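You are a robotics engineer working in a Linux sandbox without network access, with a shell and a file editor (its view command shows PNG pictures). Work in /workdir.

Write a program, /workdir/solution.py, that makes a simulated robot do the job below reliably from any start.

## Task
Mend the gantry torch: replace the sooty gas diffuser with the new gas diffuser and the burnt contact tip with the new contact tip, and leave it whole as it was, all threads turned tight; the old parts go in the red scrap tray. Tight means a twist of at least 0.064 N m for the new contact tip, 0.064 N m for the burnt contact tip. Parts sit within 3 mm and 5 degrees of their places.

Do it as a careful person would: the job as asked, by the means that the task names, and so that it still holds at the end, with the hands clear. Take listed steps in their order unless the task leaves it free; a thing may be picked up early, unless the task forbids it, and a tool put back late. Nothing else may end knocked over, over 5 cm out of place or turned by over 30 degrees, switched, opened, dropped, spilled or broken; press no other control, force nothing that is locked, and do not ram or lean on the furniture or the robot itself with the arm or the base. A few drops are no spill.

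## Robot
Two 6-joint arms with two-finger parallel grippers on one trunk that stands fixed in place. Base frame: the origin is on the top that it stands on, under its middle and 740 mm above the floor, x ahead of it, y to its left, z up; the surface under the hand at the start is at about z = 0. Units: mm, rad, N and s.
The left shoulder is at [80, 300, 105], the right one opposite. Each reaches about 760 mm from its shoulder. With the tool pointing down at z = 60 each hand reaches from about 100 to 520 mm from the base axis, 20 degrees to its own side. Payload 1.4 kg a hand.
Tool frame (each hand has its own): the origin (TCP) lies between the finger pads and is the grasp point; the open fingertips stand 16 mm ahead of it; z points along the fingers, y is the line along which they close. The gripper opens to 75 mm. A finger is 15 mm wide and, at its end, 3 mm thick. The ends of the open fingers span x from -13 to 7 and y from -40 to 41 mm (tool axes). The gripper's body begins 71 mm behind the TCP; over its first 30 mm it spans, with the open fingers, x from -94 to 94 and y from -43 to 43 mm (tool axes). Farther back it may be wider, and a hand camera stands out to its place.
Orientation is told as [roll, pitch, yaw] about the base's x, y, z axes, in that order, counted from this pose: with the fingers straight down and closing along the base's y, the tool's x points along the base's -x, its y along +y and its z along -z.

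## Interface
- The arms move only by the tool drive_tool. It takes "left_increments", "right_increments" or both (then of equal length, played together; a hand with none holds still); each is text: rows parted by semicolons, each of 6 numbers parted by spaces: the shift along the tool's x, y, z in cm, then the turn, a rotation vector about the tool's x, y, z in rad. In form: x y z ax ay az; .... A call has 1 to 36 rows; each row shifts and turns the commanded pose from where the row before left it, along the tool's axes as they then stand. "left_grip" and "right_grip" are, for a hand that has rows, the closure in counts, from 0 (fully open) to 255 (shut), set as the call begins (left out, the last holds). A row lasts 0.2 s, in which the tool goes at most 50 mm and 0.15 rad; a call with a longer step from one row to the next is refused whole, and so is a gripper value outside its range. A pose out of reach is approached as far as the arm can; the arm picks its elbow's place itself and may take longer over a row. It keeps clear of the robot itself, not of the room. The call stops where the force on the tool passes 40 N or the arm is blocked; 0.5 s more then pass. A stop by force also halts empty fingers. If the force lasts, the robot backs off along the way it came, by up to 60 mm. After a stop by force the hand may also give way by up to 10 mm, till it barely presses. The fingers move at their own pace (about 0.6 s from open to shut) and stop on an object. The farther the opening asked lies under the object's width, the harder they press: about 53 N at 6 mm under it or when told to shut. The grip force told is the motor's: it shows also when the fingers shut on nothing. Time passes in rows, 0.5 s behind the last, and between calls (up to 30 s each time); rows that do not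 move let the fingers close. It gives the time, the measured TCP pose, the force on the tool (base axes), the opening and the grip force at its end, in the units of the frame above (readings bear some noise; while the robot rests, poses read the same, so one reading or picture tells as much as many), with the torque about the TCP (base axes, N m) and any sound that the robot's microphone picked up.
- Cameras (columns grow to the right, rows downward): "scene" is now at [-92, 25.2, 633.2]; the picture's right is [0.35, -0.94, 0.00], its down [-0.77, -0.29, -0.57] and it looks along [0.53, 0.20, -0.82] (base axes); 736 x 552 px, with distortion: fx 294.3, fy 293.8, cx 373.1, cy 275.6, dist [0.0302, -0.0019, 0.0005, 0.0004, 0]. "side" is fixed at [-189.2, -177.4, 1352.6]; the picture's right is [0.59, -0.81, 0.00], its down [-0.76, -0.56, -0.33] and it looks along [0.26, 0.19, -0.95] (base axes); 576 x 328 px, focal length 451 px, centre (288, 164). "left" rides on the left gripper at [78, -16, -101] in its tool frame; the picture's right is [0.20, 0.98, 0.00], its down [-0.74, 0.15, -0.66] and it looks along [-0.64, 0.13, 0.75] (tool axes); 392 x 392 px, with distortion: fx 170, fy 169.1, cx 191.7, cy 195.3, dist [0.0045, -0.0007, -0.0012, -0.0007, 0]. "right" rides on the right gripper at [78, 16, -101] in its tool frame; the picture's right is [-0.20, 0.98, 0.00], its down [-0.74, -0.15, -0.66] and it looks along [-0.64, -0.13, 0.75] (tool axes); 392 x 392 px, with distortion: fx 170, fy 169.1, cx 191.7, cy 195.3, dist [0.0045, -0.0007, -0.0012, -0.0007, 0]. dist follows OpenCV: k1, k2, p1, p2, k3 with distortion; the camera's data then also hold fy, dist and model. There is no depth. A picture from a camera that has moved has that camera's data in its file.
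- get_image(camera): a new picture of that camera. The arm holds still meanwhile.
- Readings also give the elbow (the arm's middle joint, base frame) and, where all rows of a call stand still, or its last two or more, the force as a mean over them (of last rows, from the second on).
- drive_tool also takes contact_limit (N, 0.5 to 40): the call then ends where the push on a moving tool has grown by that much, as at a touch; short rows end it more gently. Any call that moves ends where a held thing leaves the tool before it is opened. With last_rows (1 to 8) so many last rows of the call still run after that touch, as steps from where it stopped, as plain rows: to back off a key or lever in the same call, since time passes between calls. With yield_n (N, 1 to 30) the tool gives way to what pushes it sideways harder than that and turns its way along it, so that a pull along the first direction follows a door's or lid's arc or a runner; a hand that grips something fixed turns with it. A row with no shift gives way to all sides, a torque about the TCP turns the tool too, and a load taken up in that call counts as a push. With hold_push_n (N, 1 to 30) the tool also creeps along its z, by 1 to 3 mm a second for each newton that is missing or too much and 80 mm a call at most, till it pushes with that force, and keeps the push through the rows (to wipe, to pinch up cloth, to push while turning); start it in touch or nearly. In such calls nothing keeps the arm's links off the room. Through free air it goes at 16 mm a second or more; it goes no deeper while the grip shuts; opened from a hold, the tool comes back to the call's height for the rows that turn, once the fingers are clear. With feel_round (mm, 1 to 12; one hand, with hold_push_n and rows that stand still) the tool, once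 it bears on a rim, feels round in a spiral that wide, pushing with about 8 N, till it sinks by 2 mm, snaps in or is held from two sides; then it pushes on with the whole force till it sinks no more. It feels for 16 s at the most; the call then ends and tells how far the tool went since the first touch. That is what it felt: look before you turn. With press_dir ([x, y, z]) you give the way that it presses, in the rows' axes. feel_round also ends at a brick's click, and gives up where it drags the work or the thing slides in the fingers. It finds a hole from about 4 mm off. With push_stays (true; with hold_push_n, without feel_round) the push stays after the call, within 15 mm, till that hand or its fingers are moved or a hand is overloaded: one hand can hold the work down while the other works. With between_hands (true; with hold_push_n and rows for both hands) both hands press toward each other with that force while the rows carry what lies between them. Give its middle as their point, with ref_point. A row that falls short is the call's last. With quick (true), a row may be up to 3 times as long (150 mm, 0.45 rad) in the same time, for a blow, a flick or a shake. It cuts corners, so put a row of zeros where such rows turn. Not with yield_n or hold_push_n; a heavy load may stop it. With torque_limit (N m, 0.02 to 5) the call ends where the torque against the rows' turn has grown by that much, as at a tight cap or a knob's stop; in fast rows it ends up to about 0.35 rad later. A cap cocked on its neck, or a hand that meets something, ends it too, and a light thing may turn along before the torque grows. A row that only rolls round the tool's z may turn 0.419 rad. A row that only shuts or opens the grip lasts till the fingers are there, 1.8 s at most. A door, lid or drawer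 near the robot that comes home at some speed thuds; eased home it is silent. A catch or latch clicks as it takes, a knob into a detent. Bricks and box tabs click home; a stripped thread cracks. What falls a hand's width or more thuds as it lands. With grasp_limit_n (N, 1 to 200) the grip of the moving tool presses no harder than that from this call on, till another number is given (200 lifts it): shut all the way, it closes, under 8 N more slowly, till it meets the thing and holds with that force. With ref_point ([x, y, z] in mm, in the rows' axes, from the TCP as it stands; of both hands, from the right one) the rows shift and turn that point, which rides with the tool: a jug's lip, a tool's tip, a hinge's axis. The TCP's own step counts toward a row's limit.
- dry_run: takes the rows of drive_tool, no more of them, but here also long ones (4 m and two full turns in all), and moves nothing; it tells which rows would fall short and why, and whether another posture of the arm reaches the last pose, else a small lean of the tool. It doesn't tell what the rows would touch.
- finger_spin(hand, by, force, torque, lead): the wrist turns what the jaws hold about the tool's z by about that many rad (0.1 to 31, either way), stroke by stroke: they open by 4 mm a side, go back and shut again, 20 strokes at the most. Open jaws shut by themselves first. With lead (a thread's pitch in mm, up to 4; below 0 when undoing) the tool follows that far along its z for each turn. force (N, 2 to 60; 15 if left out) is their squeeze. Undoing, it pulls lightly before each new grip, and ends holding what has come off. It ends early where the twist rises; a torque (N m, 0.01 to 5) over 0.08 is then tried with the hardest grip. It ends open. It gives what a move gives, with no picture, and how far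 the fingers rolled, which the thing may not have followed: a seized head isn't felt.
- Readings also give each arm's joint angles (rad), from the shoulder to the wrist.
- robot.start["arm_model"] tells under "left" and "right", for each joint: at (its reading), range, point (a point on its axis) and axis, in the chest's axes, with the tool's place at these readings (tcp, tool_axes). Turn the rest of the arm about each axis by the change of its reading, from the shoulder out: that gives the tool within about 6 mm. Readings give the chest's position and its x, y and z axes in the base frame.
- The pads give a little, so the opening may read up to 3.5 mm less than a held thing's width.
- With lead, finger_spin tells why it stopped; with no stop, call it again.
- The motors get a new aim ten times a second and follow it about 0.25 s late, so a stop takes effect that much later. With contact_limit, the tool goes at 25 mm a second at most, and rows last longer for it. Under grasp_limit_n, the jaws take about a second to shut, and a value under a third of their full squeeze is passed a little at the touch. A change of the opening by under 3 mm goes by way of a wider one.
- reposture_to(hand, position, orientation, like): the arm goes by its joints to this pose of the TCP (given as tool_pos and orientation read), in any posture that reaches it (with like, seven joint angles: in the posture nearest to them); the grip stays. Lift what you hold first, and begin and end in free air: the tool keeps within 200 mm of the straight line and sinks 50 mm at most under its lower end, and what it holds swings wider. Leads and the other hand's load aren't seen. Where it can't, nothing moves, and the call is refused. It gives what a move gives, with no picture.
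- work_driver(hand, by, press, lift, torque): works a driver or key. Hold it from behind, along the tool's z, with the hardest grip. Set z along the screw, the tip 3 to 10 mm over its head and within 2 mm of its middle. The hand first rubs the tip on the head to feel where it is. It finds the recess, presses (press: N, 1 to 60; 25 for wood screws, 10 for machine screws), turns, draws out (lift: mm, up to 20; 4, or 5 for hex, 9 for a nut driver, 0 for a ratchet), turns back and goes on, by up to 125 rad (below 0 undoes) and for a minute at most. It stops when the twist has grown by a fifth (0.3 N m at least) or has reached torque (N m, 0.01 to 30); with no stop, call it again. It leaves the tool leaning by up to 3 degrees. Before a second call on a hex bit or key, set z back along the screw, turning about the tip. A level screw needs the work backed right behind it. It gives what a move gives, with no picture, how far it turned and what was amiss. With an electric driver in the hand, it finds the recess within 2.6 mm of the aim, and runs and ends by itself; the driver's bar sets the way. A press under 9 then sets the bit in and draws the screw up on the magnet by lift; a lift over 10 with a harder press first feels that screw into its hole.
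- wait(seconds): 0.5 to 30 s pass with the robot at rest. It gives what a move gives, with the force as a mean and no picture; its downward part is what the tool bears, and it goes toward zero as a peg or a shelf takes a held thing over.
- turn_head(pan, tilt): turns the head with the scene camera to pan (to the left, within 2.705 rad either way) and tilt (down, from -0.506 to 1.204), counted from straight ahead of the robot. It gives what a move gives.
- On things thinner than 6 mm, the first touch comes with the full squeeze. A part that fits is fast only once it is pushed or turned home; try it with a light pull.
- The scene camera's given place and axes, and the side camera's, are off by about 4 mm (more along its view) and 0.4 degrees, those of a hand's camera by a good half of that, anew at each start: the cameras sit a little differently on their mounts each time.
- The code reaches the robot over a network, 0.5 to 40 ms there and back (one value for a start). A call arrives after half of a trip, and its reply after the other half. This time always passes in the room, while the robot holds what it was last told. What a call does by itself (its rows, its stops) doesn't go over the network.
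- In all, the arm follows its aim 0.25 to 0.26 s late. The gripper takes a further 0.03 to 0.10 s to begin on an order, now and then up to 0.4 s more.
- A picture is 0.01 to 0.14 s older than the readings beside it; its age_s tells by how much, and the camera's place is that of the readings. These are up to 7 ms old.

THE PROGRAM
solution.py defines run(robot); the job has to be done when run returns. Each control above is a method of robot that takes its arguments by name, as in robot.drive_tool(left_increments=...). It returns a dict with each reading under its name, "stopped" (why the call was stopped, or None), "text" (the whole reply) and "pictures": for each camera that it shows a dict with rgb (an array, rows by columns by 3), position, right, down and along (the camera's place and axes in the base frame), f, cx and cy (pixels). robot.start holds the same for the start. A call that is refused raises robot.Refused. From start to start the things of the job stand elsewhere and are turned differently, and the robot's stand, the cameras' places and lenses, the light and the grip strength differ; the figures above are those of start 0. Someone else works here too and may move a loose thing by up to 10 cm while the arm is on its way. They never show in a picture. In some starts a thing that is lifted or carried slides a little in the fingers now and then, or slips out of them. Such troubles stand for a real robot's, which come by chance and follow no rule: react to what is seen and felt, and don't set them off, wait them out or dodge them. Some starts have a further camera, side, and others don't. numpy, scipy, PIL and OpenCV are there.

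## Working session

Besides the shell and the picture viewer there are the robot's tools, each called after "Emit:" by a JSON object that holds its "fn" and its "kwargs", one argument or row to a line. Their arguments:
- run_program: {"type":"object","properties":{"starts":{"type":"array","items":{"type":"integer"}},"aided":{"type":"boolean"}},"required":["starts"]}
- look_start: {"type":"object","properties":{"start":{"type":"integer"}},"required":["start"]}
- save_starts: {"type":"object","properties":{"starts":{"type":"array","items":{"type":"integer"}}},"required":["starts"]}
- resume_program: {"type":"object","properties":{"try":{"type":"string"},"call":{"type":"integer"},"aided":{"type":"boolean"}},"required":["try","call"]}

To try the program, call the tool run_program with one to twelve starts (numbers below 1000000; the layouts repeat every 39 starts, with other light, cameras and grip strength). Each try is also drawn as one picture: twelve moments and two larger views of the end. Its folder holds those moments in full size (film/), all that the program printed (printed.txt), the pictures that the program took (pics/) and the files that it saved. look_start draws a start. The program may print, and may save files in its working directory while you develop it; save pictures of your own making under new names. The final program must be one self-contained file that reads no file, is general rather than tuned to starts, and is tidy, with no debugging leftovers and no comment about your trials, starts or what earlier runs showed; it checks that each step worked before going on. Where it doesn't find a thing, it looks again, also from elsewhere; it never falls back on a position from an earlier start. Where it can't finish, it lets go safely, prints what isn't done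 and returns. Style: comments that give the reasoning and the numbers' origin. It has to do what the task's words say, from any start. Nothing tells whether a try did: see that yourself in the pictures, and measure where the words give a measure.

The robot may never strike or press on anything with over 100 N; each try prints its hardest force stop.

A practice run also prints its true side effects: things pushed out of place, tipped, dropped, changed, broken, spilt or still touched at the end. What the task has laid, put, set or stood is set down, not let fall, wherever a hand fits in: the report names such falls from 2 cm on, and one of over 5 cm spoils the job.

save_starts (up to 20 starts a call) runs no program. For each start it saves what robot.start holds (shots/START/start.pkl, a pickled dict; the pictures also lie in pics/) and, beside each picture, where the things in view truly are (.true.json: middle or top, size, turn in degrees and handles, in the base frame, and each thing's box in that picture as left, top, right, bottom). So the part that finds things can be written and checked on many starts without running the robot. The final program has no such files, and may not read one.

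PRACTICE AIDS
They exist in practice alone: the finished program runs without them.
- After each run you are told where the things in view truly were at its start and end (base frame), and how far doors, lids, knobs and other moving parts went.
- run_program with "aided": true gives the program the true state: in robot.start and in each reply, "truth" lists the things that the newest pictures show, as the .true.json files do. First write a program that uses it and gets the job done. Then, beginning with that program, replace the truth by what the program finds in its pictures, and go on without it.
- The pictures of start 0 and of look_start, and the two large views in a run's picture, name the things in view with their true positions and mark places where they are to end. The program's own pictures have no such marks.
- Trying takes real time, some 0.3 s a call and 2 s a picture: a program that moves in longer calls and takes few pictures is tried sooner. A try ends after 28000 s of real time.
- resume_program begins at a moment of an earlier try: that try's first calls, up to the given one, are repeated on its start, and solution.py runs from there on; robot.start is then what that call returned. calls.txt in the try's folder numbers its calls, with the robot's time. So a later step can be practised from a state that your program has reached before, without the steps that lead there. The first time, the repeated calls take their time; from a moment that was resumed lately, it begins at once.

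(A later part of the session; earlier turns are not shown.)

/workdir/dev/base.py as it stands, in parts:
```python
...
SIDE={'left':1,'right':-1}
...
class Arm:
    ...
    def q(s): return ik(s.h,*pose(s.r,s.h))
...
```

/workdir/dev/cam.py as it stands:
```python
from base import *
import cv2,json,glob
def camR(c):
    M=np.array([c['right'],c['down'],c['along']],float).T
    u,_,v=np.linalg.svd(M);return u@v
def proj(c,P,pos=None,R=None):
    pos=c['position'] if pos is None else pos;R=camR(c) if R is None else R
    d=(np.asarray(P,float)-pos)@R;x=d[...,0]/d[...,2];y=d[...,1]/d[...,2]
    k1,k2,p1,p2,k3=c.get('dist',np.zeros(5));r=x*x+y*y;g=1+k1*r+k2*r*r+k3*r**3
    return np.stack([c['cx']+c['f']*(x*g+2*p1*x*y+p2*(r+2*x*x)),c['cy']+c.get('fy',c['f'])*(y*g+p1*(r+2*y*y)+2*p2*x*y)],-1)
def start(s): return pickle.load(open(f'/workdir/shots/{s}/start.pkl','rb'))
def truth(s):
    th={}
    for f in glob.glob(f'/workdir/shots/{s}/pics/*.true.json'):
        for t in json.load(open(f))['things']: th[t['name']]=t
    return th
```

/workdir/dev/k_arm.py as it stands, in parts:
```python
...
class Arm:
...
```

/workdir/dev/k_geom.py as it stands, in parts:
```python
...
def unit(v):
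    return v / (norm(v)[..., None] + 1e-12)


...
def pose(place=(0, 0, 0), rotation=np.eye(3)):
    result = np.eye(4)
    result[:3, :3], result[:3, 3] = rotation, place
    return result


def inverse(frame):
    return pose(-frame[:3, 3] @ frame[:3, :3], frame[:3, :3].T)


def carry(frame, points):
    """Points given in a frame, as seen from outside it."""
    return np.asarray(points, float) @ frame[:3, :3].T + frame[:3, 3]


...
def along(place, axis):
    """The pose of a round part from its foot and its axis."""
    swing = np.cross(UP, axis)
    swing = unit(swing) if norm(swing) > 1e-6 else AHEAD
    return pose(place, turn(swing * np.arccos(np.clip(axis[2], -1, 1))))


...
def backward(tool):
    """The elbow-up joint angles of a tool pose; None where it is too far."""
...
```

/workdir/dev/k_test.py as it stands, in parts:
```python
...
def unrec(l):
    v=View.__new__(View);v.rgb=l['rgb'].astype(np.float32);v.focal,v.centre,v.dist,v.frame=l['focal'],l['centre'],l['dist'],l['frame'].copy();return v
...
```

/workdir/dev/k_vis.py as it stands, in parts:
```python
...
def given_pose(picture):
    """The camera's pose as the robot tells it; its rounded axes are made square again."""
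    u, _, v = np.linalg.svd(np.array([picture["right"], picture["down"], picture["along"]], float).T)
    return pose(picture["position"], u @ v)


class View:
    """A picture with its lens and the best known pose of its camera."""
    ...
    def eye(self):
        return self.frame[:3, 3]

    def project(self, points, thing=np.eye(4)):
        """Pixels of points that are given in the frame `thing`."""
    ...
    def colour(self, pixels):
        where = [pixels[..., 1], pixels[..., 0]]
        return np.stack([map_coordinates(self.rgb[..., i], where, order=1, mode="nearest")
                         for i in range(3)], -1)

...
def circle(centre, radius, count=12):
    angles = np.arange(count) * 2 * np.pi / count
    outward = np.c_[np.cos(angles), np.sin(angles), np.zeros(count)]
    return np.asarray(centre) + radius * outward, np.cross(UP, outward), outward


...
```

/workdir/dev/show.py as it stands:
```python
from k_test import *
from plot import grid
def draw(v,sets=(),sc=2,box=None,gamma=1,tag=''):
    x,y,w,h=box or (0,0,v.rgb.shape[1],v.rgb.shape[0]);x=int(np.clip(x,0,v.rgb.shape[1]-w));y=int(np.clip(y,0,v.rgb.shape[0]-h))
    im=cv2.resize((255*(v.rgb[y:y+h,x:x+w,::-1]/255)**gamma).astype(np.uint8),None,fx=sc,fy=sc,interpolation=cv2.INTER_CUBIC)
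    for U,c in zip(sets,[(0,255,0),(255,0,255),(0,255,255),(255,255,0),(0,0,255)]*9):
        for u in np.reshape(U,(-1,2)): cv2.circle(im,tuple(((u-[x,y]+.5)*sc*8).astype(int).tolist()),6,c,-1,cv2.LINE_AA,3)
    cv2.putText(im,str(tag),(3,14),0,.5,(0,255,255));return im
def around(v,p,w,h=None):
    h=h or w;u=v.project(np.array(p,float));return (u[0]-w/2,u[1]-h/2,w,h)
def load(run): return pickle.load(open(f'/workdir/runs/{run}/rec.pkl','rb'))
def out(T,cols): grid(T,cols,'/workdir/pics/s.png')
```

```bash
cd /workdir; cat solution.py; cat dev/base.py dev/plot.py dev/sheet.py dev/crop.py; ls runs; ls shots/0 shots/0/pics; python3 - <<'E'
import sys;sys.path.insert(0,'dev')
from cam import *
for k,t in truth(0).items(): print(t)
s=start(0);print(s.keys())
print({k:v for k,v in s['pictures']['scene'].items() if k!='rgb'})
E
```

```text
import sys;sys.path.insert(0,'/workdir/dev')
from k_test import *
import re
def run(robot):
    a=load_arm(robot,'014_start9');rec=Rec();a.send([a.command]);look=looker(a,rec,'long copper nozzle');N=a.N
    a.jaws(50);a.move(raised(a.hand,60));xy=(192-N[0],-169-N[1])
    a.move(G(45,175),G(45,175,.15,xy=xy),G(45,100,.15,xy=xy));look('pre');print(a.move(G(45,52,.15,xy=xy)));a.settle(G(45,52,.15,xy=xy),1,GP);look('at');a.jaws(0,35);look('shut')
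    a.move(G(45,100,.15,xy=xy));look('up');a.move(G(45,200,.15,xy=xy),G(45,200,.15))
    for xy in ((2,0),(0,-3),(0,0)):
        a.settle(G(45,198,.15,xy),.5,GP);look(f'{xy} over')
        for z in (180,165,150,135,125,117,110,103,96):
            if xy!=(0,0) and z<125:break
            a.move(G(45,z,.15,xy),stride=5,free=False);look(f'   {z}')
            if carry(a.hand,GP)[2]>z+7 and z>117:break
        if xy!=(0,0):a.move(raised(a.hand,200-carry(a.hand,GP)[2]),stride=8,free=False)
    a.follow([a.link]);a.jaws(60);a.move(raised(a.hand,70));look('end');rec.save()
    D=[]
    def sweep(tools):
        ts=[a.shoulder_in_base@forward(a.command)[0]]+tools
        st=[step_of(inverse(x)@y)*[.1,.1,.1,1,1,1] for x,y in zip(ts,ts[1:])]
        return robot.dry_run(right_increments='; '.join(' '.join(f'{v:.5f}' for v in s) for s in st))['text']
    for lean in (0,.28,.55,.85):
      for z in (15,60,120):
        for yaw in (-1.5,-1,-.5,0,.5,1,1.5):
            ts=[hand_at((60+r,-300,z),yaw,lean) for r in range(340,79,-10)];D.append((lean,z,yaw,ts,sweep(ts)))
    for b in (-1.2,-.6,0):
      for lean in (0,.28,.55):
        for h in (0,1,2):
            ts=[hand_at((r*np.cos(b),r*np.sin(b),30),h,lean) for r in range(200,19,-10)];D.append((lean,b,h,ts,sweep(ts)))
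    pickle.dump(D,open('dry.pkl','wb'))
import numpy as np, pickle, time
from scipy.spatial.transform import Rotation as Rot
np.set_printoptions(precision=3,suppress=True,linewidth=170)
R0=np.diag([-1.,1,-1])
def rx(a): c,s=np.cos(a),np.sin(a); return np.array([[1,0,0],[0,c,-s],[0,s,c]])
def ry(a): c,s=np.cos(a),np.sin(a); return np.array([[c,0,s],[0,1,0],[-s,0,c]])
def rz(a): c,s=np.cos(a),np.sin(a); return np.array([[c,-s,0],[s,c,0],[0,0,1]])
def rv(R): return Rot.from_matrix(R).as_rotvec()
def vr(v): return Rot.from_rotvec(v).as_matrix()
SIDE={'left':1,'right':-1}
FORE=np.hypot(245,60); FA=np.arctan2(60,245)
# q (own convention): yaw, shoulder, elbow, wrist pitch, wrist side (0 = straight), roll
def toq(h,a):
    s=-SIDE[h]
    return np.array([s*a[0],a[1],a[3],a[4],-s*(a[5]-np.pi/2),-s*a[6]])
def fk(h,q,frames=False):
    o=np.array([60,300.*SIDE[h],105]);R=rz(q[0]);F=[(o,R[:,2])]
    o=o+R@[20,0,0];F.append((o,R[:,1]));R=R@ry(q[1])
    o=o+R@[0,0,264];F.append((o,R[:,1]));R=R@ry(q[2]-np.pi/2)
    o=o+R@[245,0,60];F.append((o,R[:,1]));R=R@ry(q[3]-np.pi/2)
    o=o+R@[0,0,-74];F.append((o,R[:,0]));R=R@rx(q[4])
    F.append((o,R[:,2]));R=R@rz(q[5])
    p=o+R@[-44,0,-166.3]
    return (p,R@R0,F) if frames else (p,R@R0)
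def ik(h,p,R):
    G=R@R0;w=p-G@[-44,0,-166.3]-[60,300.*SIDE[h],105]
    q1=np.arctan2(w[1],w[0]);L=rz(-q1)@G
    pit=np.arctan2(L[0,2],L[2,2]);q5=-np.arcsin(L[1,2]);q6=np.arctan2(L[1,0],L[1,1])
    x=np.hypot(w[0],w[1])-20+74*np.sin(pit);z=w[2]+74*np.cos(pit);d=np.hypot(x,z)
    c=(d*d-264**2-FORE**2)/(2*264*FORE)
    if abs(c)>1: return None
    b=np.arccos(c);q2=np.arctan2(x,z)-np.arctan2(FORE*np.sin(b),264+FORE*np.cos(b));q3=b+FA
    return np.array([q1,q2,q3,pit+np.pi-q2-q3,q5,q6])
def jac(h,q):
    p,R,F=fk(h,q,True)
    return np.array([np.r_[np.cross(a,p-o),a] for o,a in F]).T
def pose(r,h): return np.array(r[h+'_tool_pos'],float), Rot.from_euler('xyz',r[h+'_orientation']).as_matrix()@R0
def txt(rs): return '; '.join(' '.join(f'{v:.5f}' for v in r) for r in rs)
def orient(yaw,lean=0): return rz(yaw)@ry(-lean)@R0
class Arm:
    def __init__(s,robot,h):
        s.robot,s.h=robot,h; s.r=robot.start; s.qc=s.q(); s.log=[]
    def q(s): return ik(s.h,*pose(s.r,s.h))
    def drive(s,qs,grip=None,**kw):
        p,R=fk(s.h,s.qc);rows=[]
        for q in qs:
            p1,R1=fk(s.h,q);rows.append(np.r_[R.T@(p1-p)/10,rv(R.T@R1)]);p,R=p1,R1
        if grip is not None: kw[s.h+'_grip']=grip
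        s.r=s.robot.drive_tool(**{s.h+'_increments':txt(rows)},**kw); s.qc=np.array(qs[-1])
        if s.r['stopped'] or 'out of reach' in s.r['text']: print('!!',s.r['stopped'],[l for l in s.r['text'].split('\n') if 'reach' in l])
        s.log.append((s.qc.copy(),s.q(),s.r[s.h+'_ft_force'],s.r[s.h+'_ft_torque'],s.r['time']))
    def line(s,p1,R1,step=25,ang=0.1,**kw):
        p,R=fk(s.h,s.qc);p1=np.array(p1,float);v=rv(R.T@R1)
        n=int(max(1,np.ceil(np.linalg.norm(p1-p)/step),np.ceil(np.linalg.norm(v)/ang)))
        qs=[ik(s.h,p+(p1-p)*i/n,R@vr(v*i/n)) for i in range(1,n+1)]
        if max(q[3] for q in qs)>1.5: print('wrist',max(q[3] for q in qs))
        for i in range(0,n,36): s.drive(qs[i:i+36],**kw)
class Arm2(Arm):
    band=np.array([10,19,20,19,17,15])*1e-3
    def follow(s,qs,**kw):
        q=s.q();out=[];off=s.qc-q
        for k,q1 in enumerate(qs):
            d=q1-q
            new=np.where(np.abs(d)>2e-4,np.sign(d)*s.band,off)
            if k==0: out.append(q+new*0.9)
            off=new;out.append(q1+off);q=q1
        # split over-long steps
        fine=[];a=s.qc
        for b in out:
            (p,R),(p1,R1)=fk(s.h,a),fk(s.h,b)
            n=int(max(1,np.ceil(np.linalg.norm(p1-p)/45),np.ceil(np.linalg.norm(rv(R.T@R1))/0.14)))
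            fine+=[a+(b-a)*i/n for i in range(1,n+1)];a=b
        if max(q[3] for q in fine)>1.5: print('wrist',max(q[3] for q in fine))
        for i in range(0,len(fine),36): s.drive(fine[i:i+36],**kw)
    def move(s,p1,R1,step=25,ang=0.1,**kw):
        p,R=pose(s.r,s.h);p1=np.array(p1,float);v=rv(R.T@R1)
        n=int(max(1,np.ceil(np.linalg.norm(p1-p)/step),np.ceil(np.linalg.norm(v)/ang)))
        s.follow([ik(s.h,p+(p1-p)*i/n,R@vr(v*i/n)) for i in range(1,n+1)],**kw)
        return s.err(p1,R1)
    def err(s,p1,R1):
        p,R=pose(s.r,s.h);return np.r_[p-p1,rv(R@R1.T)*1e3]
    def settle(s,p1,R1,n=6,tol=0.4):
        qt=ik(s.h,np.array(p1,float),R1);es=[]
        for i in range(n):
            e=s.err(p1,R1);es.append(round(float(np.linalg.norm(e[:3])),2))
            if es[-1]<tol: break
            q=s.q();d=qt-q;sg=np.sign(d);load=(s.qc-q)*sg
            qc=np.where(np.abs(d)<7e-4,q+np.clip(s.qc-q,-.5*s.band,.5*s.band),q+sg*np.maximum(load,0.8*s.band)+d)
            s.drive([qc])
        return es
    def grip(s,g,**kw): s.drive([s.qc],grip=g,**kw); s.drive([s.qc]*2)
import numpy as np,cv2
def plot(series,W=520,H=340,title=''):
    im=np.full((H,W,3),255,np.uint8)
    X=np.concatenate([s[0] for s in series]);Y=np.concatenate([s[1] for s in series])
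    x0,x1,y0,y1=X.min(),X.max(),Y.min(),Y.max();x1+=1e-9;y1+=1e-9
    f=lambda x,y:(int(50+(x-x0)/(x1-x0)*(W-60)),int(H-25-(y-y0)/(y1-y0)*(H-45)))
    for t in np.linspace(0,1,5):
        y=y0+t*(y1-y0);x=x0+t*(x1-x0)
        cv2.line(im,f(x0,y),f(x1,y),(220,220,220));cv2.putText(im,f'{y:.3g}',(0,f(x0,y)[1]),0,.38,(0,0,0))
        cv2.line(im,f(x,y0),f(x,y1),(220,220,220));cv2.putText(im,f'{x:.3g}',(f(x,y0)[0]-20,H-8),0,.38,(0,0,0))
    C=[(200,0,0),(0,0,200),(0,150,0),(0,150,200),(150,0,150),(0,0,0),(150,150,0)]
    for i,s in enumerate(series):
        P=[f(x,y) for x,y in zip(s[0],s[1])]
        if len(s)<3:
            for a,b in zip(P,P[1:]):cv2.line(im,a,b,C[i%7],1,cv2.LINE_AA)
        for a in P:cv2.circle(im,a,2,C[i%7],-1)
    cv2.putText(im,title,(60,14),0,.5,(0,0,0));return im
def grid(T,cols,out):
    while len(T)%cols:T.append(T[0]*0)
    cv2.imwrite(out,np.vstack([np.hstack(T[i:i+cols]) for i in range(0,len(T),cols)]))
import sys,glob,numpy as np,cv2,os
# usage: sheet.py out scale cols files...
out,sc,cols=sys.argv[1],float(sys.argv[2]),int(sys.argv[3]);T=[]
for f in sys.argv[4:]:
    im=cv2.imread(f);im=cv2.resize(im,None,fx=sc,fy=sc,interpolation=cv2.INTER_CUBIC if sc>1 else cv2.INTER_AREA)
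    cv2.putText(im,os.path.basename(f)[:-4],(4,16),0,0.55,(0,255,255),1);T.append(im)
H=max(t.shape[0] for t in T);W=max(t.shape[1] for t in T)
T=[cv2.copyMakeBorder(t,0,H-t.shape[0],0,W-t.shape[1],0) for t in T]
while len(T)%cols:T.append(T[0]*0)
cv2.imwrite(out,np.vstack([np.hstack(T[i:i+cols]) for i in range(0,len(T),cols)]))
import sys,cv2,numpy as np
# crop.py out scale gamma file:x:y:w:h ...
out,sc,g=sys.argv[1],float(sys.argv[2]),float(sys.argv[3]);T=[]
for a in sys.argv[4:]:
    f,x,y,w,h=a.split(':');x,y,w,h=map(int,(x,y,w,h))
    im=cv2.imread(f)[y:y+h,x:x+w];im=(255*(im/255.)**g).astype(np.uint8)
    T.append(cv2.resize(im,None,fx=sc,fy=sc,interpolation=cv2.INTER_CUBIC))
H=max(t.shape[0] for t in T)
cv2.imwrite(out,np.hstack([cv2.copyMakeBorder(t,0,H-t.shape[0],0,4,0) for t in T]))
002_start1
004_start3
005_start3
005_start7
006_start9
007_start20
007_start26
007_start9
008_start20
008_start9
009_start25
009_start9
010_start9
011_start9
012_start9
013_start9
014_start9
015_start9
016_start9
shots/0:
pics
start.pkl

shots/0/pics:
000_left.json
000_left.png
000_left.true.json
000_right.json
000_right.png
000_right.true.json
000_scene.json
000_scene.png
000_scene.true.json
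000_side.json
000_side.png
000_side.true.json
{'name': 'new gas diffuser', 'centre': [242.0, -202.0, 10.0], 'size': [20.0, 20.0, 20.0], 'yaw': 155.0, 'tilt': 0, 'foot_top_z': [0.0, 20.0]}
{'name': 'new contact tip', 'centre': [310.0, -40.0, 23.0], 'size': [13.0, 11.0, 45.0], 'yaw': -57.0, 'tilt': 0, 'foot_top_z': [0.0, 45.0]}
{'name': 'long copper nozzle', 'centre': [280.0, 60.0, 103.0], 'size': [28.0, 28.0, 76.0], 'yaw': -90.0, 'tilt': 0, 'foot_top_z': [65.0, 141.0]}
{'name': 'scrap', 'top': [270.0, 360.0, 4.0], 'size': [124.0, 94.0], 'yaw': -90.0}
{'name': 'red scrap tray', 'centre': [270.0, 360.0, 16.0], 'size': [130.0, 100.0, 32.0], 'yaw': -90.0, 'tilt': 0, 'foot_top_z': [0.0, 32.0], 'box': [197, 51, 352, 174]}
{'name': 'leaflet', 'centre': [486.0, 87.0, 133.0], 'size': [420.0, 193.0, 265.0], 'yaw': -86.0, 'tilt': 0, 'foot_top_z': [0.0, 265.0], 'box': [-12, 153, 185, 397]}
dict_keys(['stopped', 'text', 'time', 'left_tool_pos', 'left_orientation', 'left_ft_force', 'left_ft_torque', 'left_grip_width', 'left_grip_force', 'left_joint angles', 'left_elbow', 'right_tool_pos', 'right_orientation', 'right_ft_force', 'right_ft_torque', 'right_grip_width', 'right_grip_force', 'right_joint angles', 'right_elbow', 'chest position', 'chest axes', 'head pan, tilt', 'pictures', 'arm_model'])
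{'position': array([-92. ,  25.2, 633.2]), 'right': array([ 0.347, -0.938,  0.   ]), 'down': array([-0.771, -0.285, -0.569]), 'along': array([ 0.534,  0.198, -0.822]), 'f': 294.3, 'cx': 373.1, 'cy': 275.6, 'fy': 293.8, 'dist': array([ 0.03 , -0.002,  0.001,  0.   ,  0.   ]), 'model': 'radial', 'age_s': 0.023}
```

View /workdir/start0/pics/000_scene.png

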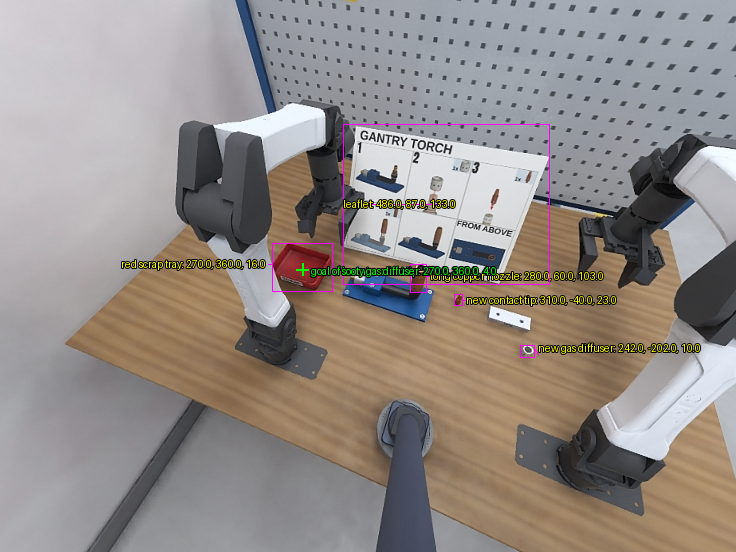

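```bash
cd /workdir; python3 - <<'E'
import sys;sys.path.insert(0,'dev')
from cam import *
for s in range(39):
    t=truth(s);st=start(s);N=np.array(t['long copper nozzle']['centre'])
    f=lambda n:(lambda x:x and '%4d %4d %2d%s'%(*x['centre'],' L%d'%x['yaw'] if x['tilt'] else ''))(t.get(n))
    L=t['leaflet']
    print(s,'N',N[:2].astype(int),'tip',f('new contact tip'),'dif',f('new gas diffuser'),'leaf',[int(x) for x in L['centre'][:2]],int(L['yaw']+90),'L',[int(x) for x in st['left_tool_pos']],'R',[int(x) for x in st['right_tool_pos']],'side' if 'side' in st['pictures'] else '')
print(set(k for s in range(39) for k in truth(s)))
E
```

```text
0 N [280  60] tip  310  -40 23 dif  242 -202 10 leaf [486, 87] 4 L [307, 292, 120] R [400, -292, 121] side
1 N [230 -90] tip  305 -321  6 L-100 dif  172 -250 10 leaf [454, -131] -10 L [400, 293, 119] R [307, -292, 125] side
2 N [280 -40] tip  316  -35 31 dif  110 -150 10 leaf [491, 82] -6 L [397, 292, 117] R [401, -292, 122] side
3 N [280 -40] tip  328 -123 23 dif  437 -233 10 leaf [448, 128] 4 L [307, 293, 124] R [399, -293, 122] side
4 N [ 280 -140] tip  169 -131  6 L-56 dif  200 -356 10 leaf [464, -97] -4 L [399, 291, 117] R [306, -293, 124] side
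5 N [ 180 -140] tip  139 -212 23 dif  109  -81 10 leaf [417, -142] 2 L [399, 292, 117] R [308, -292, 125] side
6 N [ 280 -140] tip  283 -249 23 dif  153  -72 10 leaf [512, 4] -15 L [399, 291, 116] R [398, -293, 122] side
7 N [280 -40] tip  205 -191 23 dif  307 -144 10 leaf [515, -33] 1 L [398, 292, 115] R [399, -291, 122] side
8 N [280  10] tip  354 -201  6 L83 dif  223 -197 10 leaf [497, 66] 12 L [308, 292, 129] R [400, -292, 123] side
9 N [280 -40] tip  290 -189 23 dif  112 -119 10 leaf [512, 71] 15 L [307, 293, 125] R [398, -293, 123] side
10 N [280 -40] tip  256 -132 23 dif  346   76 10 leaf [520, 88] -3 L [400, 292, 115] R [400, -292, 123] side
11 N [230  60] tip  188   23 31 dif  147  128 10 leaf [432, 59] 11 L [299, 240, 127] R [400, -292, 122] side
12 N [ 230 -140] tip  176 -408 23 dif   91 -148 10 leaf [459, -160] 5 L [399, 292, 119] R [306, -293, 124] side
13 N [280 -40] tip  304 -172 23 dif  184   42 10 leaf [474, -77] 3 L [398, 292, 114] R [306, -292, 124] side
14 N [280 -40] tip  126 -146 23 dif  251 -267 10 leaf [494, -65] -15 L [400, 292, 117] R [307, -293, 124] side
15 N [280 -40] tip  379 -206 23 dif  158  -36 10 leaf [514, 21] -4 L [398, 293, 115] R [400, -293, 122] side
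16 N [ 230 -140] tip  140 -201 23 dif  189 -250 10 leaf [459, -74] -1 L [400, 292, 117] R [307, -292, 124] side
17 N [280 -90] tip  245 -183 23 dif  246 -266 10 leaf [460, 33] -4 L [308, 292, 125] R [400, -292, 122] side
18 N [280 -90] tip  186  -28 23 dif  147   19 10 leaf [500, 43] 12 L [306, 293, 127] R [400, -291, 122] side
19 N [280 -40] tip  246 -114 23 dif  227 -189 10 leaf [482, 84] 12 L [308, 293, 135] R [399, -292, 122] side
20 N [ 280 -140] tip  366  -35 23 dif  260 -217 10 leaf [507, -99] 3 L [400, 291, 117] R [399, -292, 123] side
21 N [280  10] tip  347 -121 23 dif  147   83 10 leaf [503, 37] 7 L [306, 292, 116] R [399, -293, 122] side
22 N [280  60] tip  116 -100 23 dif  152   -9 10 leaf [530, 123] -13 L [400, 293, 114] R [399, -293, 122] side
23 N [230 110] tip  142 -194 23 dif  120    7 10 leaf [433, 112] -2 L [308, 292, 141] R [399, -291, 123] side
24 N [280 -40] tip  119   19 23 dif  217 -117 10 leaf [438, 74] 1 L [307, 292, 130] R [400, -291, 122] side
25 N [ 280 -140] tip  278 -232 23 dif   96 -139 10 leaf [498, -192] -3 L [399, 292, 123] R [396, -291, 126] side
26 N [280 -40] tip  345 -128 23 dif  250 -188 10 leaf [519, -14] -5 L [400, 292, 113] R [400, -292, 122] side
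27 N [280 -40] tip  238 -217 23 dif  357 -194 10 leaf [507, 95] -10 L [399, 292, 106] R [399, -293, 124] side
28 N [ 280 -140] tip  151 -186 23 dif  212 -221 10 leaf [509, -9] 2 L [399, 291, 111] R [398, -293, 127] side
29 N [280  60] tip  172   68 23 dif  206    3 10 leaf [494, 117] -18 L [399, 292, 116] R [397, -293, 127] side
30 N [ 280 -140] tip  241 -206 23 dif  196 -216 10 leaf [504, -181] 18 L [398, 291, 115] R [399, -292, 122] side
31 N [280  60] tip  281  -12 23 dif  179 -236 10 leaf [442, 92] 1 L [308, 292, 118] R [399, -292, 122] side
32 N [280 -40] tip  175   -7 23 dif  236 -255 10 leaf [495, 74] -13 L [396, 291, 117] R [400, -292, 122] side
33 N [180 -40] tip   31 -119 23 dif  118 -148 10 leaf [377, 46] 0 L [399, 295, 120] R [399, -293, 123] side
34 N [280 -40] tip  352   18 23 dif  328 -175 10 leaf [517, -22] 13 L [398, 291, 115] R [400, -292, 122] side
35 N [ 280 -140] tip  261 -144 31 dif  293 -234 10 leaf [515, -10] 9 L [398, 291, 115] R [400, -291, 122] side
36 N [280 -40] tip  256 -231 23 dif  146  -40 10 leaf [519, 70] -9 L [399, 291, 115] R [398, -293, 122] side
37 N [280 -40] tip  312 -187 23 dif  352  -25 10 leaf [515, 97] 2 L [400, 292, 117] R [398, -292, 122] side
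38 N [230  60] tip  108   24 23 dif   64   69 10 leaf [438, 231] 12 L [306, 293, 127] R [400, -293, 122] side
{'red scrap tray', 'leaflet', 'scrap', 'new gas diffuser', 'new contact tip', 'long copper nozzle', 'burnt contact tip'}
```

```bash
cd /workdir/dev; python3 - <<'E'
from k_test import *
D=pickle.load(open('../runs/016_start9/dry.pkl','rb'))
print(len(D));print(D[3][4][:900]);print('---');print(D[0][4][:600]);print('---');print(D[-1][4][:600]);print('---')
import collections,re
c=collections.Counter(re.sub(r'[\d.]+','#',l)[:170] for d in D for l in d[4].split('\n'))
for k,v in c.most_common(14):print(v,k)
s=pickle.load(open('../shots/0/start.pkl','rb'));print(s['arm_model']['right'])
E
```

```text
111
right hand would fall short: row 18, 19, 20, 21, 22, 23, 24, 25, 26, 27 (row 18: the arm would meet the robot's body; short by 4.0 mm and 0.0 rad; no clear posture reaches the last pose from here)
---
right hand would fall short: row 23, 24, 25, 26, 27 (row 23: the arm would meet the robot's body; short by 6.0 mm and 0.0 rad; no clear posture reaches the last pose from here)
---
right hand would fall short: row 12, 13, 14, 15, 16, 17, 18, 19 (row 12: the arm would meet the robot's body; short by 8.0 mm and 0.0 rad; no clear posture reaches the last pose from here)
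---
16 right hand would fall short: row #, #, #, #, # (row #: the arm would meet the robot's body; short by # mm and # rad; no clear posture reaches the last pose from here)
8 right hand would fall short: row #, #, #, #, #, #, #, # (row #: the arm would meet the robot's body; short by # mm and # rad; no clear posture reaches the last pose from 
7 right hand would fall short: row #, #, #, #, #, #, #, #, # (row #: the arm would meet the robot's body; short by # mm and # rad; no clear posture reaches the last pose fr
7 right hand would fall short: row #, #, #, #, #, # (row #: the arm would meet the robot's body; short by # mm and # rad; no clear posture reaches the last pose from here)
6 right hand would fall short: row #, #, # (row #: the arm would meet the robot's body; short by # mm and # rad; no clear posture reaches the last pose from here)
6 right hand would fall short: row #, #, #, #, #, #, #, #, #, #, # (row #: the arm would meet the robot's body; short by # mm and # rad; no clear posture reaches the last p
6 right hand would fall short: row #, #, #, #, #, #, #, #, #, #, #, #, #, #, #, #, #, #, # (row #: the arm would meet the robot's body; short by # mm and # rad; no clear po
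5 right hand would fall short: row #, #, #, #, #, #, #, #, #, #, #, #, #, # (row #: the arm would meet the robot's body; short by # mm and # rad; no clear posture reaches t
4 right hand would fall short: row #, #, #, #, #, #, #, #, #, # (row #: the arm would meet the robot's body; short by # mm and # rad; no clear posture reaches the last pose
4 right hand would fall short: row #, #, #, # (row #: the arm would meet the robot's body; short by # mm and # rad; no clear posture reaches the last pose from here)
4 right hand would fall short: row #, #, #, #, #, #, # (row #: the arm would meet the robot's body; short by # mm and # rad; no clear posture reaches the last pose from her
4 right hand would fall short: row #, #, #, #, #, #, #, #, #, #, #, # (row #: the arm would meet the robot's body; short by # mm and # rad; no clear posture reaches the las
3 right hand would fall short: row # (row #: the arm would meet the robot's body; short by # mm and # rad; no clear posture reaches the last pose from here; it does with th
2 right hand would fall short: row #, #, # (row #: the arm would meet the robot's body; short by # mm and # rad; no clear posture reaches the last pose from here; it does w
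{'at': [0.01082, 0.44576, 0.0, 1.28945, 1.40935, 1.55456, 0.01676], 'range': [[-2.58309, 3.01942], [-1.53589, 2.05949], [0.0, 0.0], [0.03491, 3.05433], [-1.53589, 1.53589], [0.03491, 3.10669], [-2.05949, 2.05949]], 'point': [[60.0, -300.0, -40.9], [80.0, -299.8, 0.0], [80.0, -299.8, 0.0], [193.8, -298.5, 238.2], [445.3, -295.8, 257.4], [484.6, -295.4, 183.3], [445.0, -295.3, 148.1]], 'axis': [[0.0, 0.0, 1.0], [-0.0108, 0.9999, 0.0], [0.0, 0.0, 0.0], [-0.0108, 0.9999, 0.0], [-0.0108, 0.9999, 0.0], [-0.9999, -0.0108, 0.0029], [-0.0031, 0.0162, -0.9999]], 'slides': [False, False, False, False, False, False, False], 'tcp': [400.6, -292.9, 17.2], 'tool_axes': [[-1.0, 0.0061, 0.0032], [0.0061, 0.9999, 0.0161], [-0.0031, 0.0162, -0.9999]]}
```

```bash
cd /workdir; python3 dev/crop.py pics/s.png 4 0.7 shots/0/pics/000_scene.png:560:120:176:200 shots/13/pics/000_scene.png:470:120:220:200
```

```text
(no output)
```

View /workdir/pics/s.png

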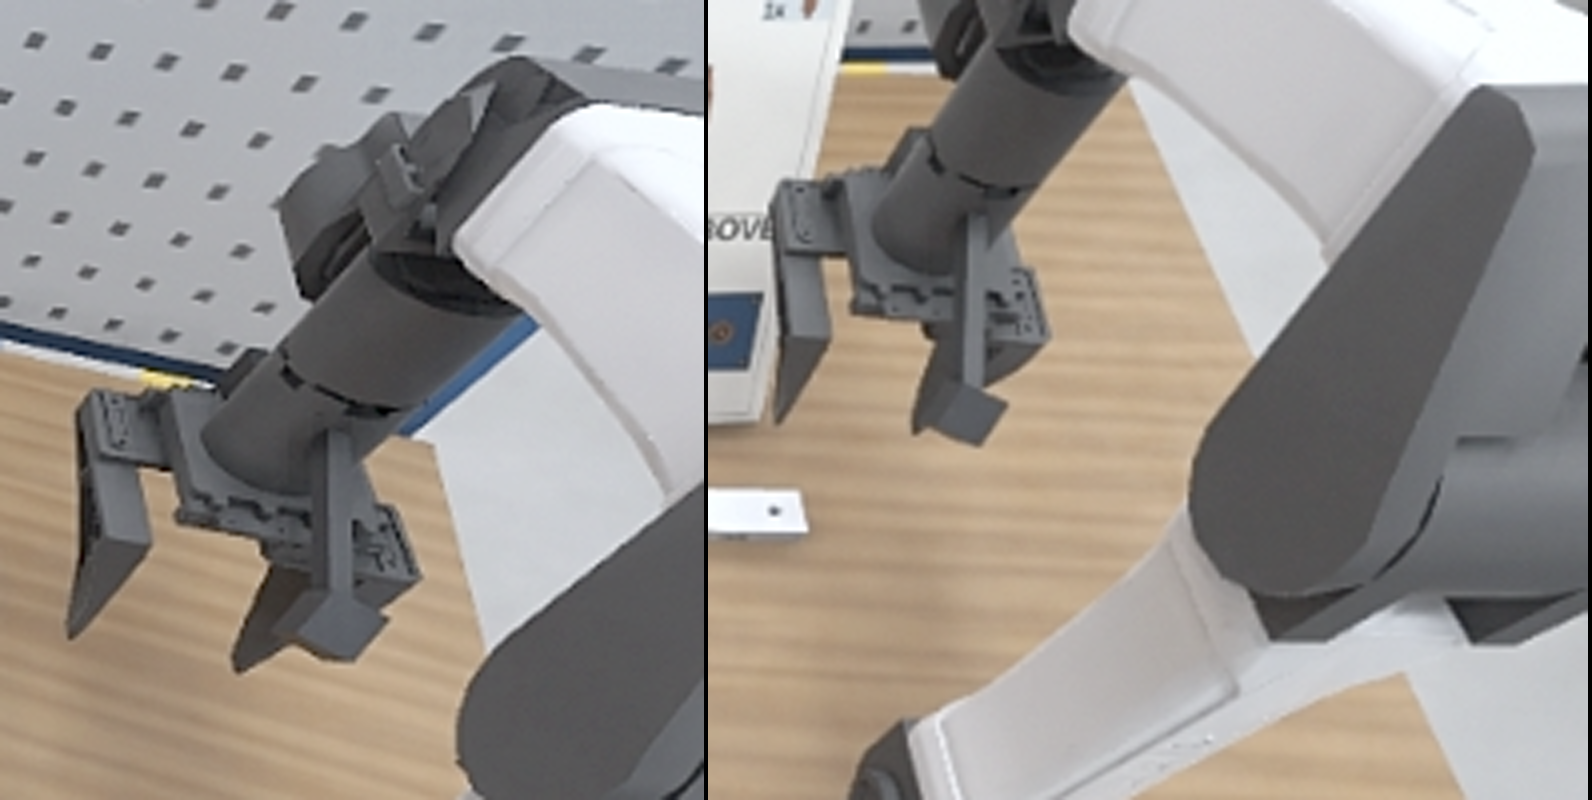

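```bash
cd /workdir/dev; cat > k_room.py <<'E'
from k_arm import *

# ---------------------------------------------------------------------------
# Room to move: the hand as spheres, everything else as solids
# ---------------------------------------------------------------------------


class Solid:
    """A prism along its frame's z whose section is a rectangle grown by a radius."""

    def __init__(self, frame, low, high, half=(0, 0), radius=0.0):
        self.frame, self.into = frame, inverse(frame)
        self.low, self.high, self.half, self.radius = low, high, np.array(half, float), radius

    def distance(self, points):
        local = carry(self.into, points)
        x, y = abs(local[..., 0]) - self.half[0], abs(local[..., 1]) - self.half[1]
        side = np.hypot(np.maximum(x, 0), np.maximum(y, 0)) + np.minimum(np.maximum(x, y), 0) - self.radius
        end = np.maximum(self.low - local[..., 2], local[..., 2] - self.high)
        return np.hypot(np.maximum(side, 0), np.maximum(end, 0)) + np.minimum(np.maximum(side, end), 0)


def nearest(solids, points):
    return np.min([solid.distance(points) for solid in solids], 0)


TORCH = [Solid(pose((0, 65, 0)), 0, 10, (45, 105)),  # plate
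         Solid(along((0, 0, 27), LEFTWARD), 0, 165, radius=15),  # neck and hose nut
         Solid(pose((0, 102, 0)), 0, 46, (25, 23)),  # clamp
         Solid(pose(), 0, 65, radius=15)]  # upright and collar


def robot_solids(base):
    """The head's post and the arms' columns, as wide as dry_run keeps clear of them."""
    return [Solid(base, 0, 40, radius=50),
            Solid(base @ along((0, 0, 0), unit(np.array([-0.2, 0, 1]))), 0, 600, radius=42),
            *(Solid(base @ pose((60, y, 0)), 0, 150, radius=52) for y in (300, -300)),
            *(Solid(base @ pose((60, y, 0)), 0, 8, (38, 102)) for y in (300, -300))]


def finger_spheres():
    """One finger, from its outline: x, distance out from the pad's face, z, radius."""
    spheres = []
    for z in 14, 9, 3, -4, -12, -22, -34, -48, -62:
        radius = np.interp(z, [-62, -45, -25, -15, 15], [32, 25, 13, 8, 2.5]) / 2
        back = np.interp(z, [-62, -26, -3, 15], [-70, -37, -21, -5.5]) + radius
        count = int((6 - radius - back) / max(1.3 * radius, 4)) + 2
        spheres += [(x, radius, z, radius) for x in np.linspace(back, 6 - radius, count)]
    return np.array(spheres)


FINGER = finger_spheres()
BODY = np.array([(x, y, -88, 26) for x in (-76, -46, -16) for y in (-26, 0, 26)]
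                + [(-44, 0, -125, 40), (-44, 0, -166, 52)], float)


def hand_spheres(name, opening):
    """Spheres (x, y, z, radius) round the fingers, the body and the camera on its stalk."""
    finger = FINGER + [0, opening / 2, 0, 0]
    camera = [(82, -16 * SIDE[name], -108, 28), (45, -12 * SIDE[name], -113, 14), (20, -8 * SIDE[name], -117, 14)]
    return np.vstack([finger, finger * [1, -1, 1, 1], BODY, camera])
E
cat > t1.py <<'E'
from k_room import *
from show import *
from cam import start
T=[]
for s,box in((0,(540,100,196,220)),(13,(470,100,196,220))):
    st=start(s);v=View(st['pictures']['scene'],given_pose(st['pictures']['scene']))
    class R:start=st
    a=Arm(R,'right',np.eye(4));im=draw(v,sc=4,box=box,gamma=.7)
    for *c,r in hand_spheres('right',75):
        p=carry(a.hand,c);u=(v.project(p)-box[:2]+.5)*4;d=carry(inverse(v.frame),p)[2]
        cv2.circle(im,tuple(u.astype(int).tolist()),int(4*r*294/d),(0,255,0),1)
    T.append(im)
out(T,2);print(len(hand_spheres('right',75)))
import re
D=pickle.load(open('../runs/016_start9/dry.pkl','rb'));S=robot_solids(np.eye(4));H=hand_spheres('right',60)
res=[]
for lean,z,yaw,ts,txt in D:
    m=re.search(r'row (\d+): ([^;]*)',txt)
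    if not m: continue
    i=int(m[1])-1;t=ts[i];q=backward(pose((-60,300,-105))@t)
    d=[(s.distance(carry(t,H[:,:3]))-H[:,3]).min() for s in S]
    if q is not None and q[3]<1.5 and abs(q[5])<2 and q[2]<3 and i>0: res.append((round(min(d[:4])),int(np.argmin(d[:4])),lean,z,yaw,i,m[2][:25]))
for r in sorted(res)[::-1][:14]:print(r)
print(sorted(r[0] for r in res))
E
python3 t1.py
```

```text
106
(38, 3, 0, 120, 0, 25, 'the arm would meet the ro')
(23, 3, 0.28, 120, 0, 22, 'the arm would meet the ro')
(21, 3, 0.28, 60, 1, 21, 'the arm would meet the ro')
(21, 3, 0, 120, 0.5, 25, 'the arm would meet the ro')
(18, 3, 0.85, 60, -0.5, 17, 'the arm would meet the ro')
(16, 3, 0, 60, -1, 23, 'the arm would meet the ro')
(14, 3, 0.55, 15, -0.5, 18, 'the arm would meet the ro')
(12, 3, 0.85, 60, 1, 20, 'the arm would meet the ro')
(12, 3, 0.85, 60, -1, 20, 'the arm would meet the ro')
(12, 3, 0, 120, 1, 24, 'the arm would meet the ro')
(12, 3, 0, 120, -0.5, 26, 'the arm would meet the ro')
(12, 3, 0, 120, -1, 24, 'the arm would meet the ro')
(11, 3, 0.55, 60, 1, 21, 'the arm would meet the ro')
(11, 3, 0.55, 60, -1, 21, 'the arm would meet the ro')
[-46, -35, -23, -23, -20, -14, -13, -11, -10, -10, -8, -7, -6, -6, -6, -6, -5, -5, -5, -4, -4, -3, -3, -3, -3, -3, -2, -1, -1, -1, 0, 1, 1, 1, 2, 2, 3, 3, 3, 3, 3, 5, 5, 5, 6, 6, 6, 6, 6, 6, 6, 6, 6, 7, 7, 7, 7, 8, 8, 8, 8, 9, 9, 10, 11, 11, 11, 11, 11, 12, 12, 12, 12, 12, 14, 16, 18, 21, 21, 23, 38]
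```

View /workdir/pics/s.png

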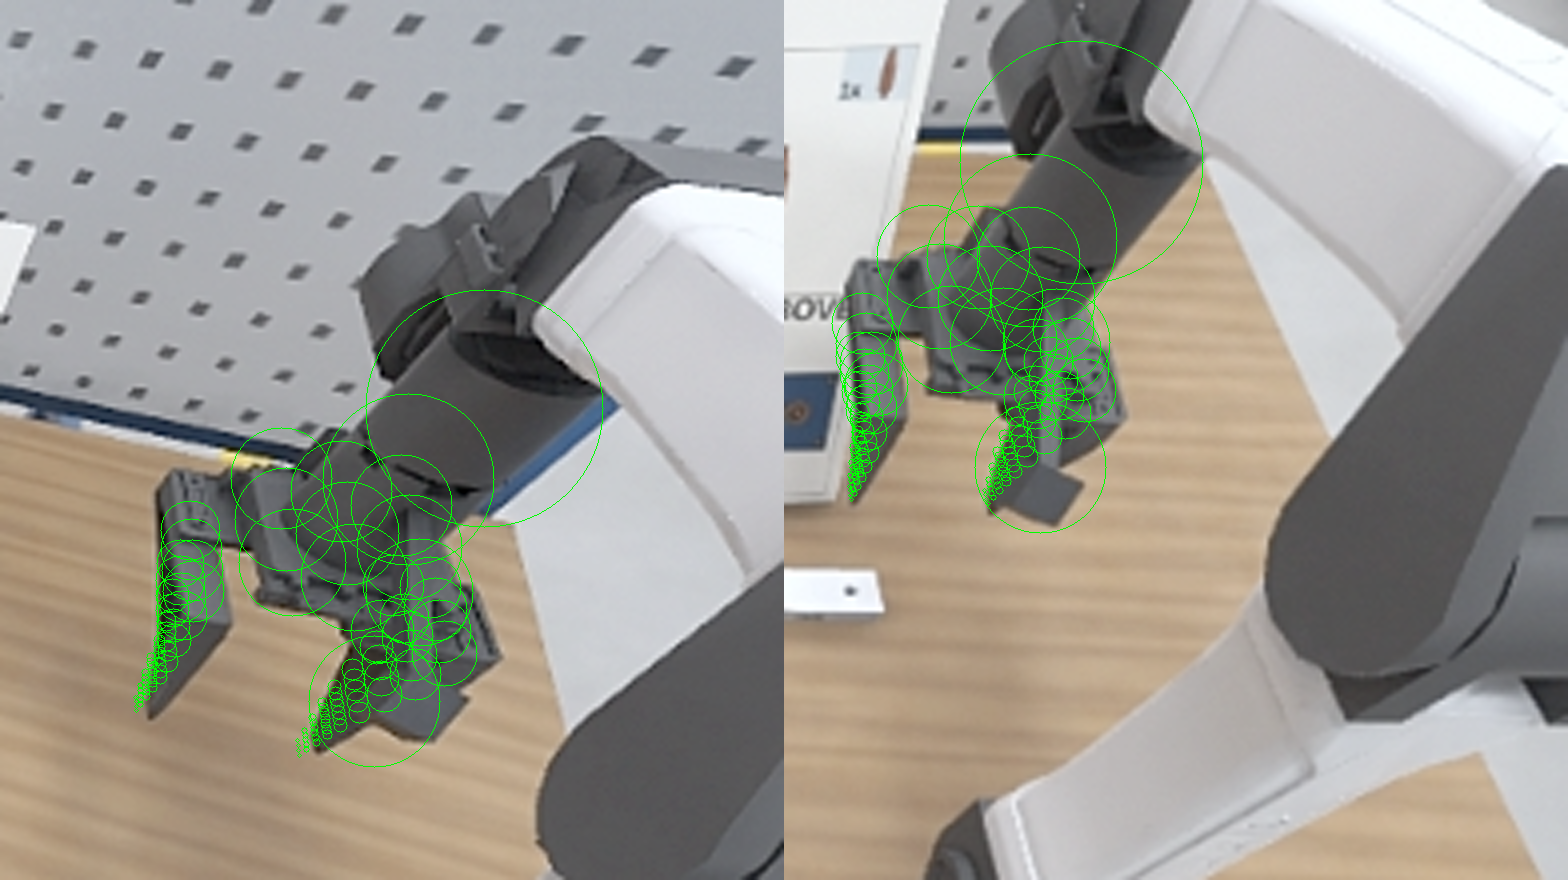

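```bash
cd /workdir/dev; cat > t2.py <<'E'
from k_room import *
from show import *
from cam import start,truth
import collections
C=collections.defaultdict(list)
def feat(c,w):
    n=np.log((c+4)/(w+4));return np.r_[n[0]-n[1],n[2]-n[0],n.mean()]
for s in range(39):
    st=start(s);t=truth(s);v=View(st['pictures']['scene'],given_pose(st['pictures']['scene']))
    g=np.array([(x,y,0) for x in range(80,330,10) for y in range(-250,250,10)]);cols=v.colour(v.project(g));w=np.median(cols,0)
    C['woodrgb'].append(w)
    F=np.array([feat(c,w) for c in cols]);ok=(abs(F[:,0])<.15)&(abs(F[:,1])<.25)
    C['wood5'].append(np.percentile(F[ok],3,0));C['wood95'].append(np.percentile(F[ok],97,0))
    for n,pick in(('new contact tip',lambda f:f[:,0]),('new gas diffuser',lambda f:f[:,1]+f[:,2]),('long copper nozzle',lambda f:f[:,0]),('red scrap tray',lambda f:f[:,0])):
        if n not in t: continue
        u=v.project(np.array(t[n]['centre']));P=(u+np.mgrid[-4:5,-4:5].reshape(2,-1).T).round();F=np.array([feat(c,w) for c in v.colour(P)])
        C[n].append(F[np.argsort(-pick(F))[:12]].mean(0))
    N=np.array(t['long copper nozzle']['centre'])*[1,1,0]
    C['plate'].append(feat(v.colour(v.project(N+[[-30,30,8]]))[0],w));C['baseplate'].append(feat(v.colour(v.project(np.array([[60,-225,5]])))[0],w))
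for k,x in C.items(): print(k,*np.percentile(x,[0,10,50,90,100],0))
for r in('009_start9','009_start25','010_start9','011_start9','012_start9','013_start9','014_start9','015_start9','016_start9'):
    try:L=load(r);print(r,len(L),[l['tag'] for l in L][:12])
    except Exception as e:print(r,e)
E
python3 t2.py
```

```text
woodrgb [144.513 113.484  83.338] [153.893 119.791  88.788] [170.291 132.237  98.709] [181.108 139.002 106.147] [185.456 151.45  118.836]
wood5 [-0.067 -0.087 -0.356] [-0.052 -0.083 -0.276] [-0.034 -0.075 -0.232] [-0.021 -0.062 -0.189] [-0.02  -0.055 -0.171]
wood95 [0.007 0.024 0.088] [0.02  0.032 0.094] [0.031 0.048 0.105] [0.037 0.114 0.124] [0.049 0.165 0.141]
new contact tip [-0.205 -1.259 -1.31 ] [ 0.305 -1.139 -1.047] [ 0.47  -1.013 -0.95 ] [ 0.527 -0.521 -0.737] [0.552 0.438 0.212]
new gas diffuser [-0.259  0.372  0.272] [-0.219  0.389  0.36 ] [-0.197  0.424  0.479] [-0.176  0.464  0.58 ] [-0.169  0.494  0.636]
long copper nozzle [ 0.287 -0.832 -0.958] [ 0.313 -0.778 -0.812] [ 0.334 -0.687 -0.729] [ 0.36  -0.639 -0.675] [ 0.4   -0.598 -0.657]
red scrap tray [ 0.879 -0.84  -0.818] [ 0.911 -0.795 -0.708] [ 0.989 -0.669 -0.4  ] [ 1.129 -0.602 -0.303] [ 1.163 -0.567 -0.259]
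plate [-0.99   1.391 -0.783] [-0.83   1.422 -0.523] [-0.773  1.462 -0.37 ] [-0.74   1.541 -0.302] [-0.718  1.734 -0.237]
baseplate [-0.254  0.485 -0.329] [-0.245  0.49  -0.31 ] [-0.224  0.505 -0.26 ] [-0.212  0.519 -0.228] [-0.207  0.531 -0.188]
009_start9 15 ['a', 'b', 'b', 'b', 'b', 'b', 'c', 'c', 'c', 'c', 'grip', 'up']
009_start25 15 ['a', 'b', 'b', 'b', 'b', 'b', 'c', 'c', 'c', 'c', 'grip', 'up']
010_start9 26 ['above', 'at', 'shut', '  t', '  t', '  t', '  t', '  t', 'turned', 'shut', 'turned', 'shut']
011_start9 6 ['0 up 0.3', '1 up 0.3', '2 up 0.2', '3 up 4.2', 'out', 'out']
012_start9 24 ['', '(0, 0) over', '   down', '', '(1, 0) over', '   down', '', '(0, -1.5) over', '   down', '', '(-2, 0) over', '   down']
013_start9 16 ['', 'over', 'down', 'turned', 'pull', 0, 1, 2, 3, 4, 5, 6]
014_start9 [Errno 2] No such file or directory: '/workdir/runs/014_start9/rec.pkl'
015_start9 34 ['over', 'down', 'open', 'up', 'rack', 'rack', 'rack', 'rack', 'pre', 'at', 'shut', 'lifted']
016_start9 26 ['pre', 'at', 'shut', 'up', '(2, 0) over', '   180', '   165', '   150', '   135', '   125', '(0, -3) over', '   180']
```

```bash
cd /workdir/dev; cat > t3.py <<'E'
from show import *
T=[]
L=load('015_start9');print([(i,l['tag']) for i,l in enumerate(L)])
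for i in (0,3,4,5,8,9,11,14,20):T.append(draw(unrec(L[i]),sc=1,tag=(i,L[i]['tag'])))
L=load('011_start9');T.append(draw(unrec(L[-1]),sc=1))
L=load('016_start9');T.append(draw(unrec(L[0]),sc=1));T.append(draw(unrec(L[4]),sc=1))
out(T,4)
E
python3 t3.py
```

```text
[(0, 'over'), (1, 'down'), (2, 'open'), (3, 'up'), (4, 'rack'), (5, 'rack'), (6, 'rack'), (7, 'rack'), (8, 'pre'), (9, 'at'), (10, 'shut'), (11, 'lifted'), (12, ''), (13, '(0, 0) over'), (14, '   down'), (15, ''), (16, '(1, 0) over'), (17, '   down'), (18, ''), (19, '(0, -1.5) over'), (20, '   down'), (21, ''), (22, '(-2, 0) over'), (23, '   down'), (24, ''), (25, '(0, 2.5) over'), (26, '   down'), (27, ''), (28, '(3, 0) over'), (29, '   down'), (30, ''), (31, '(0, 0) over'), (32, '   down'), (33, 'bare')]
```

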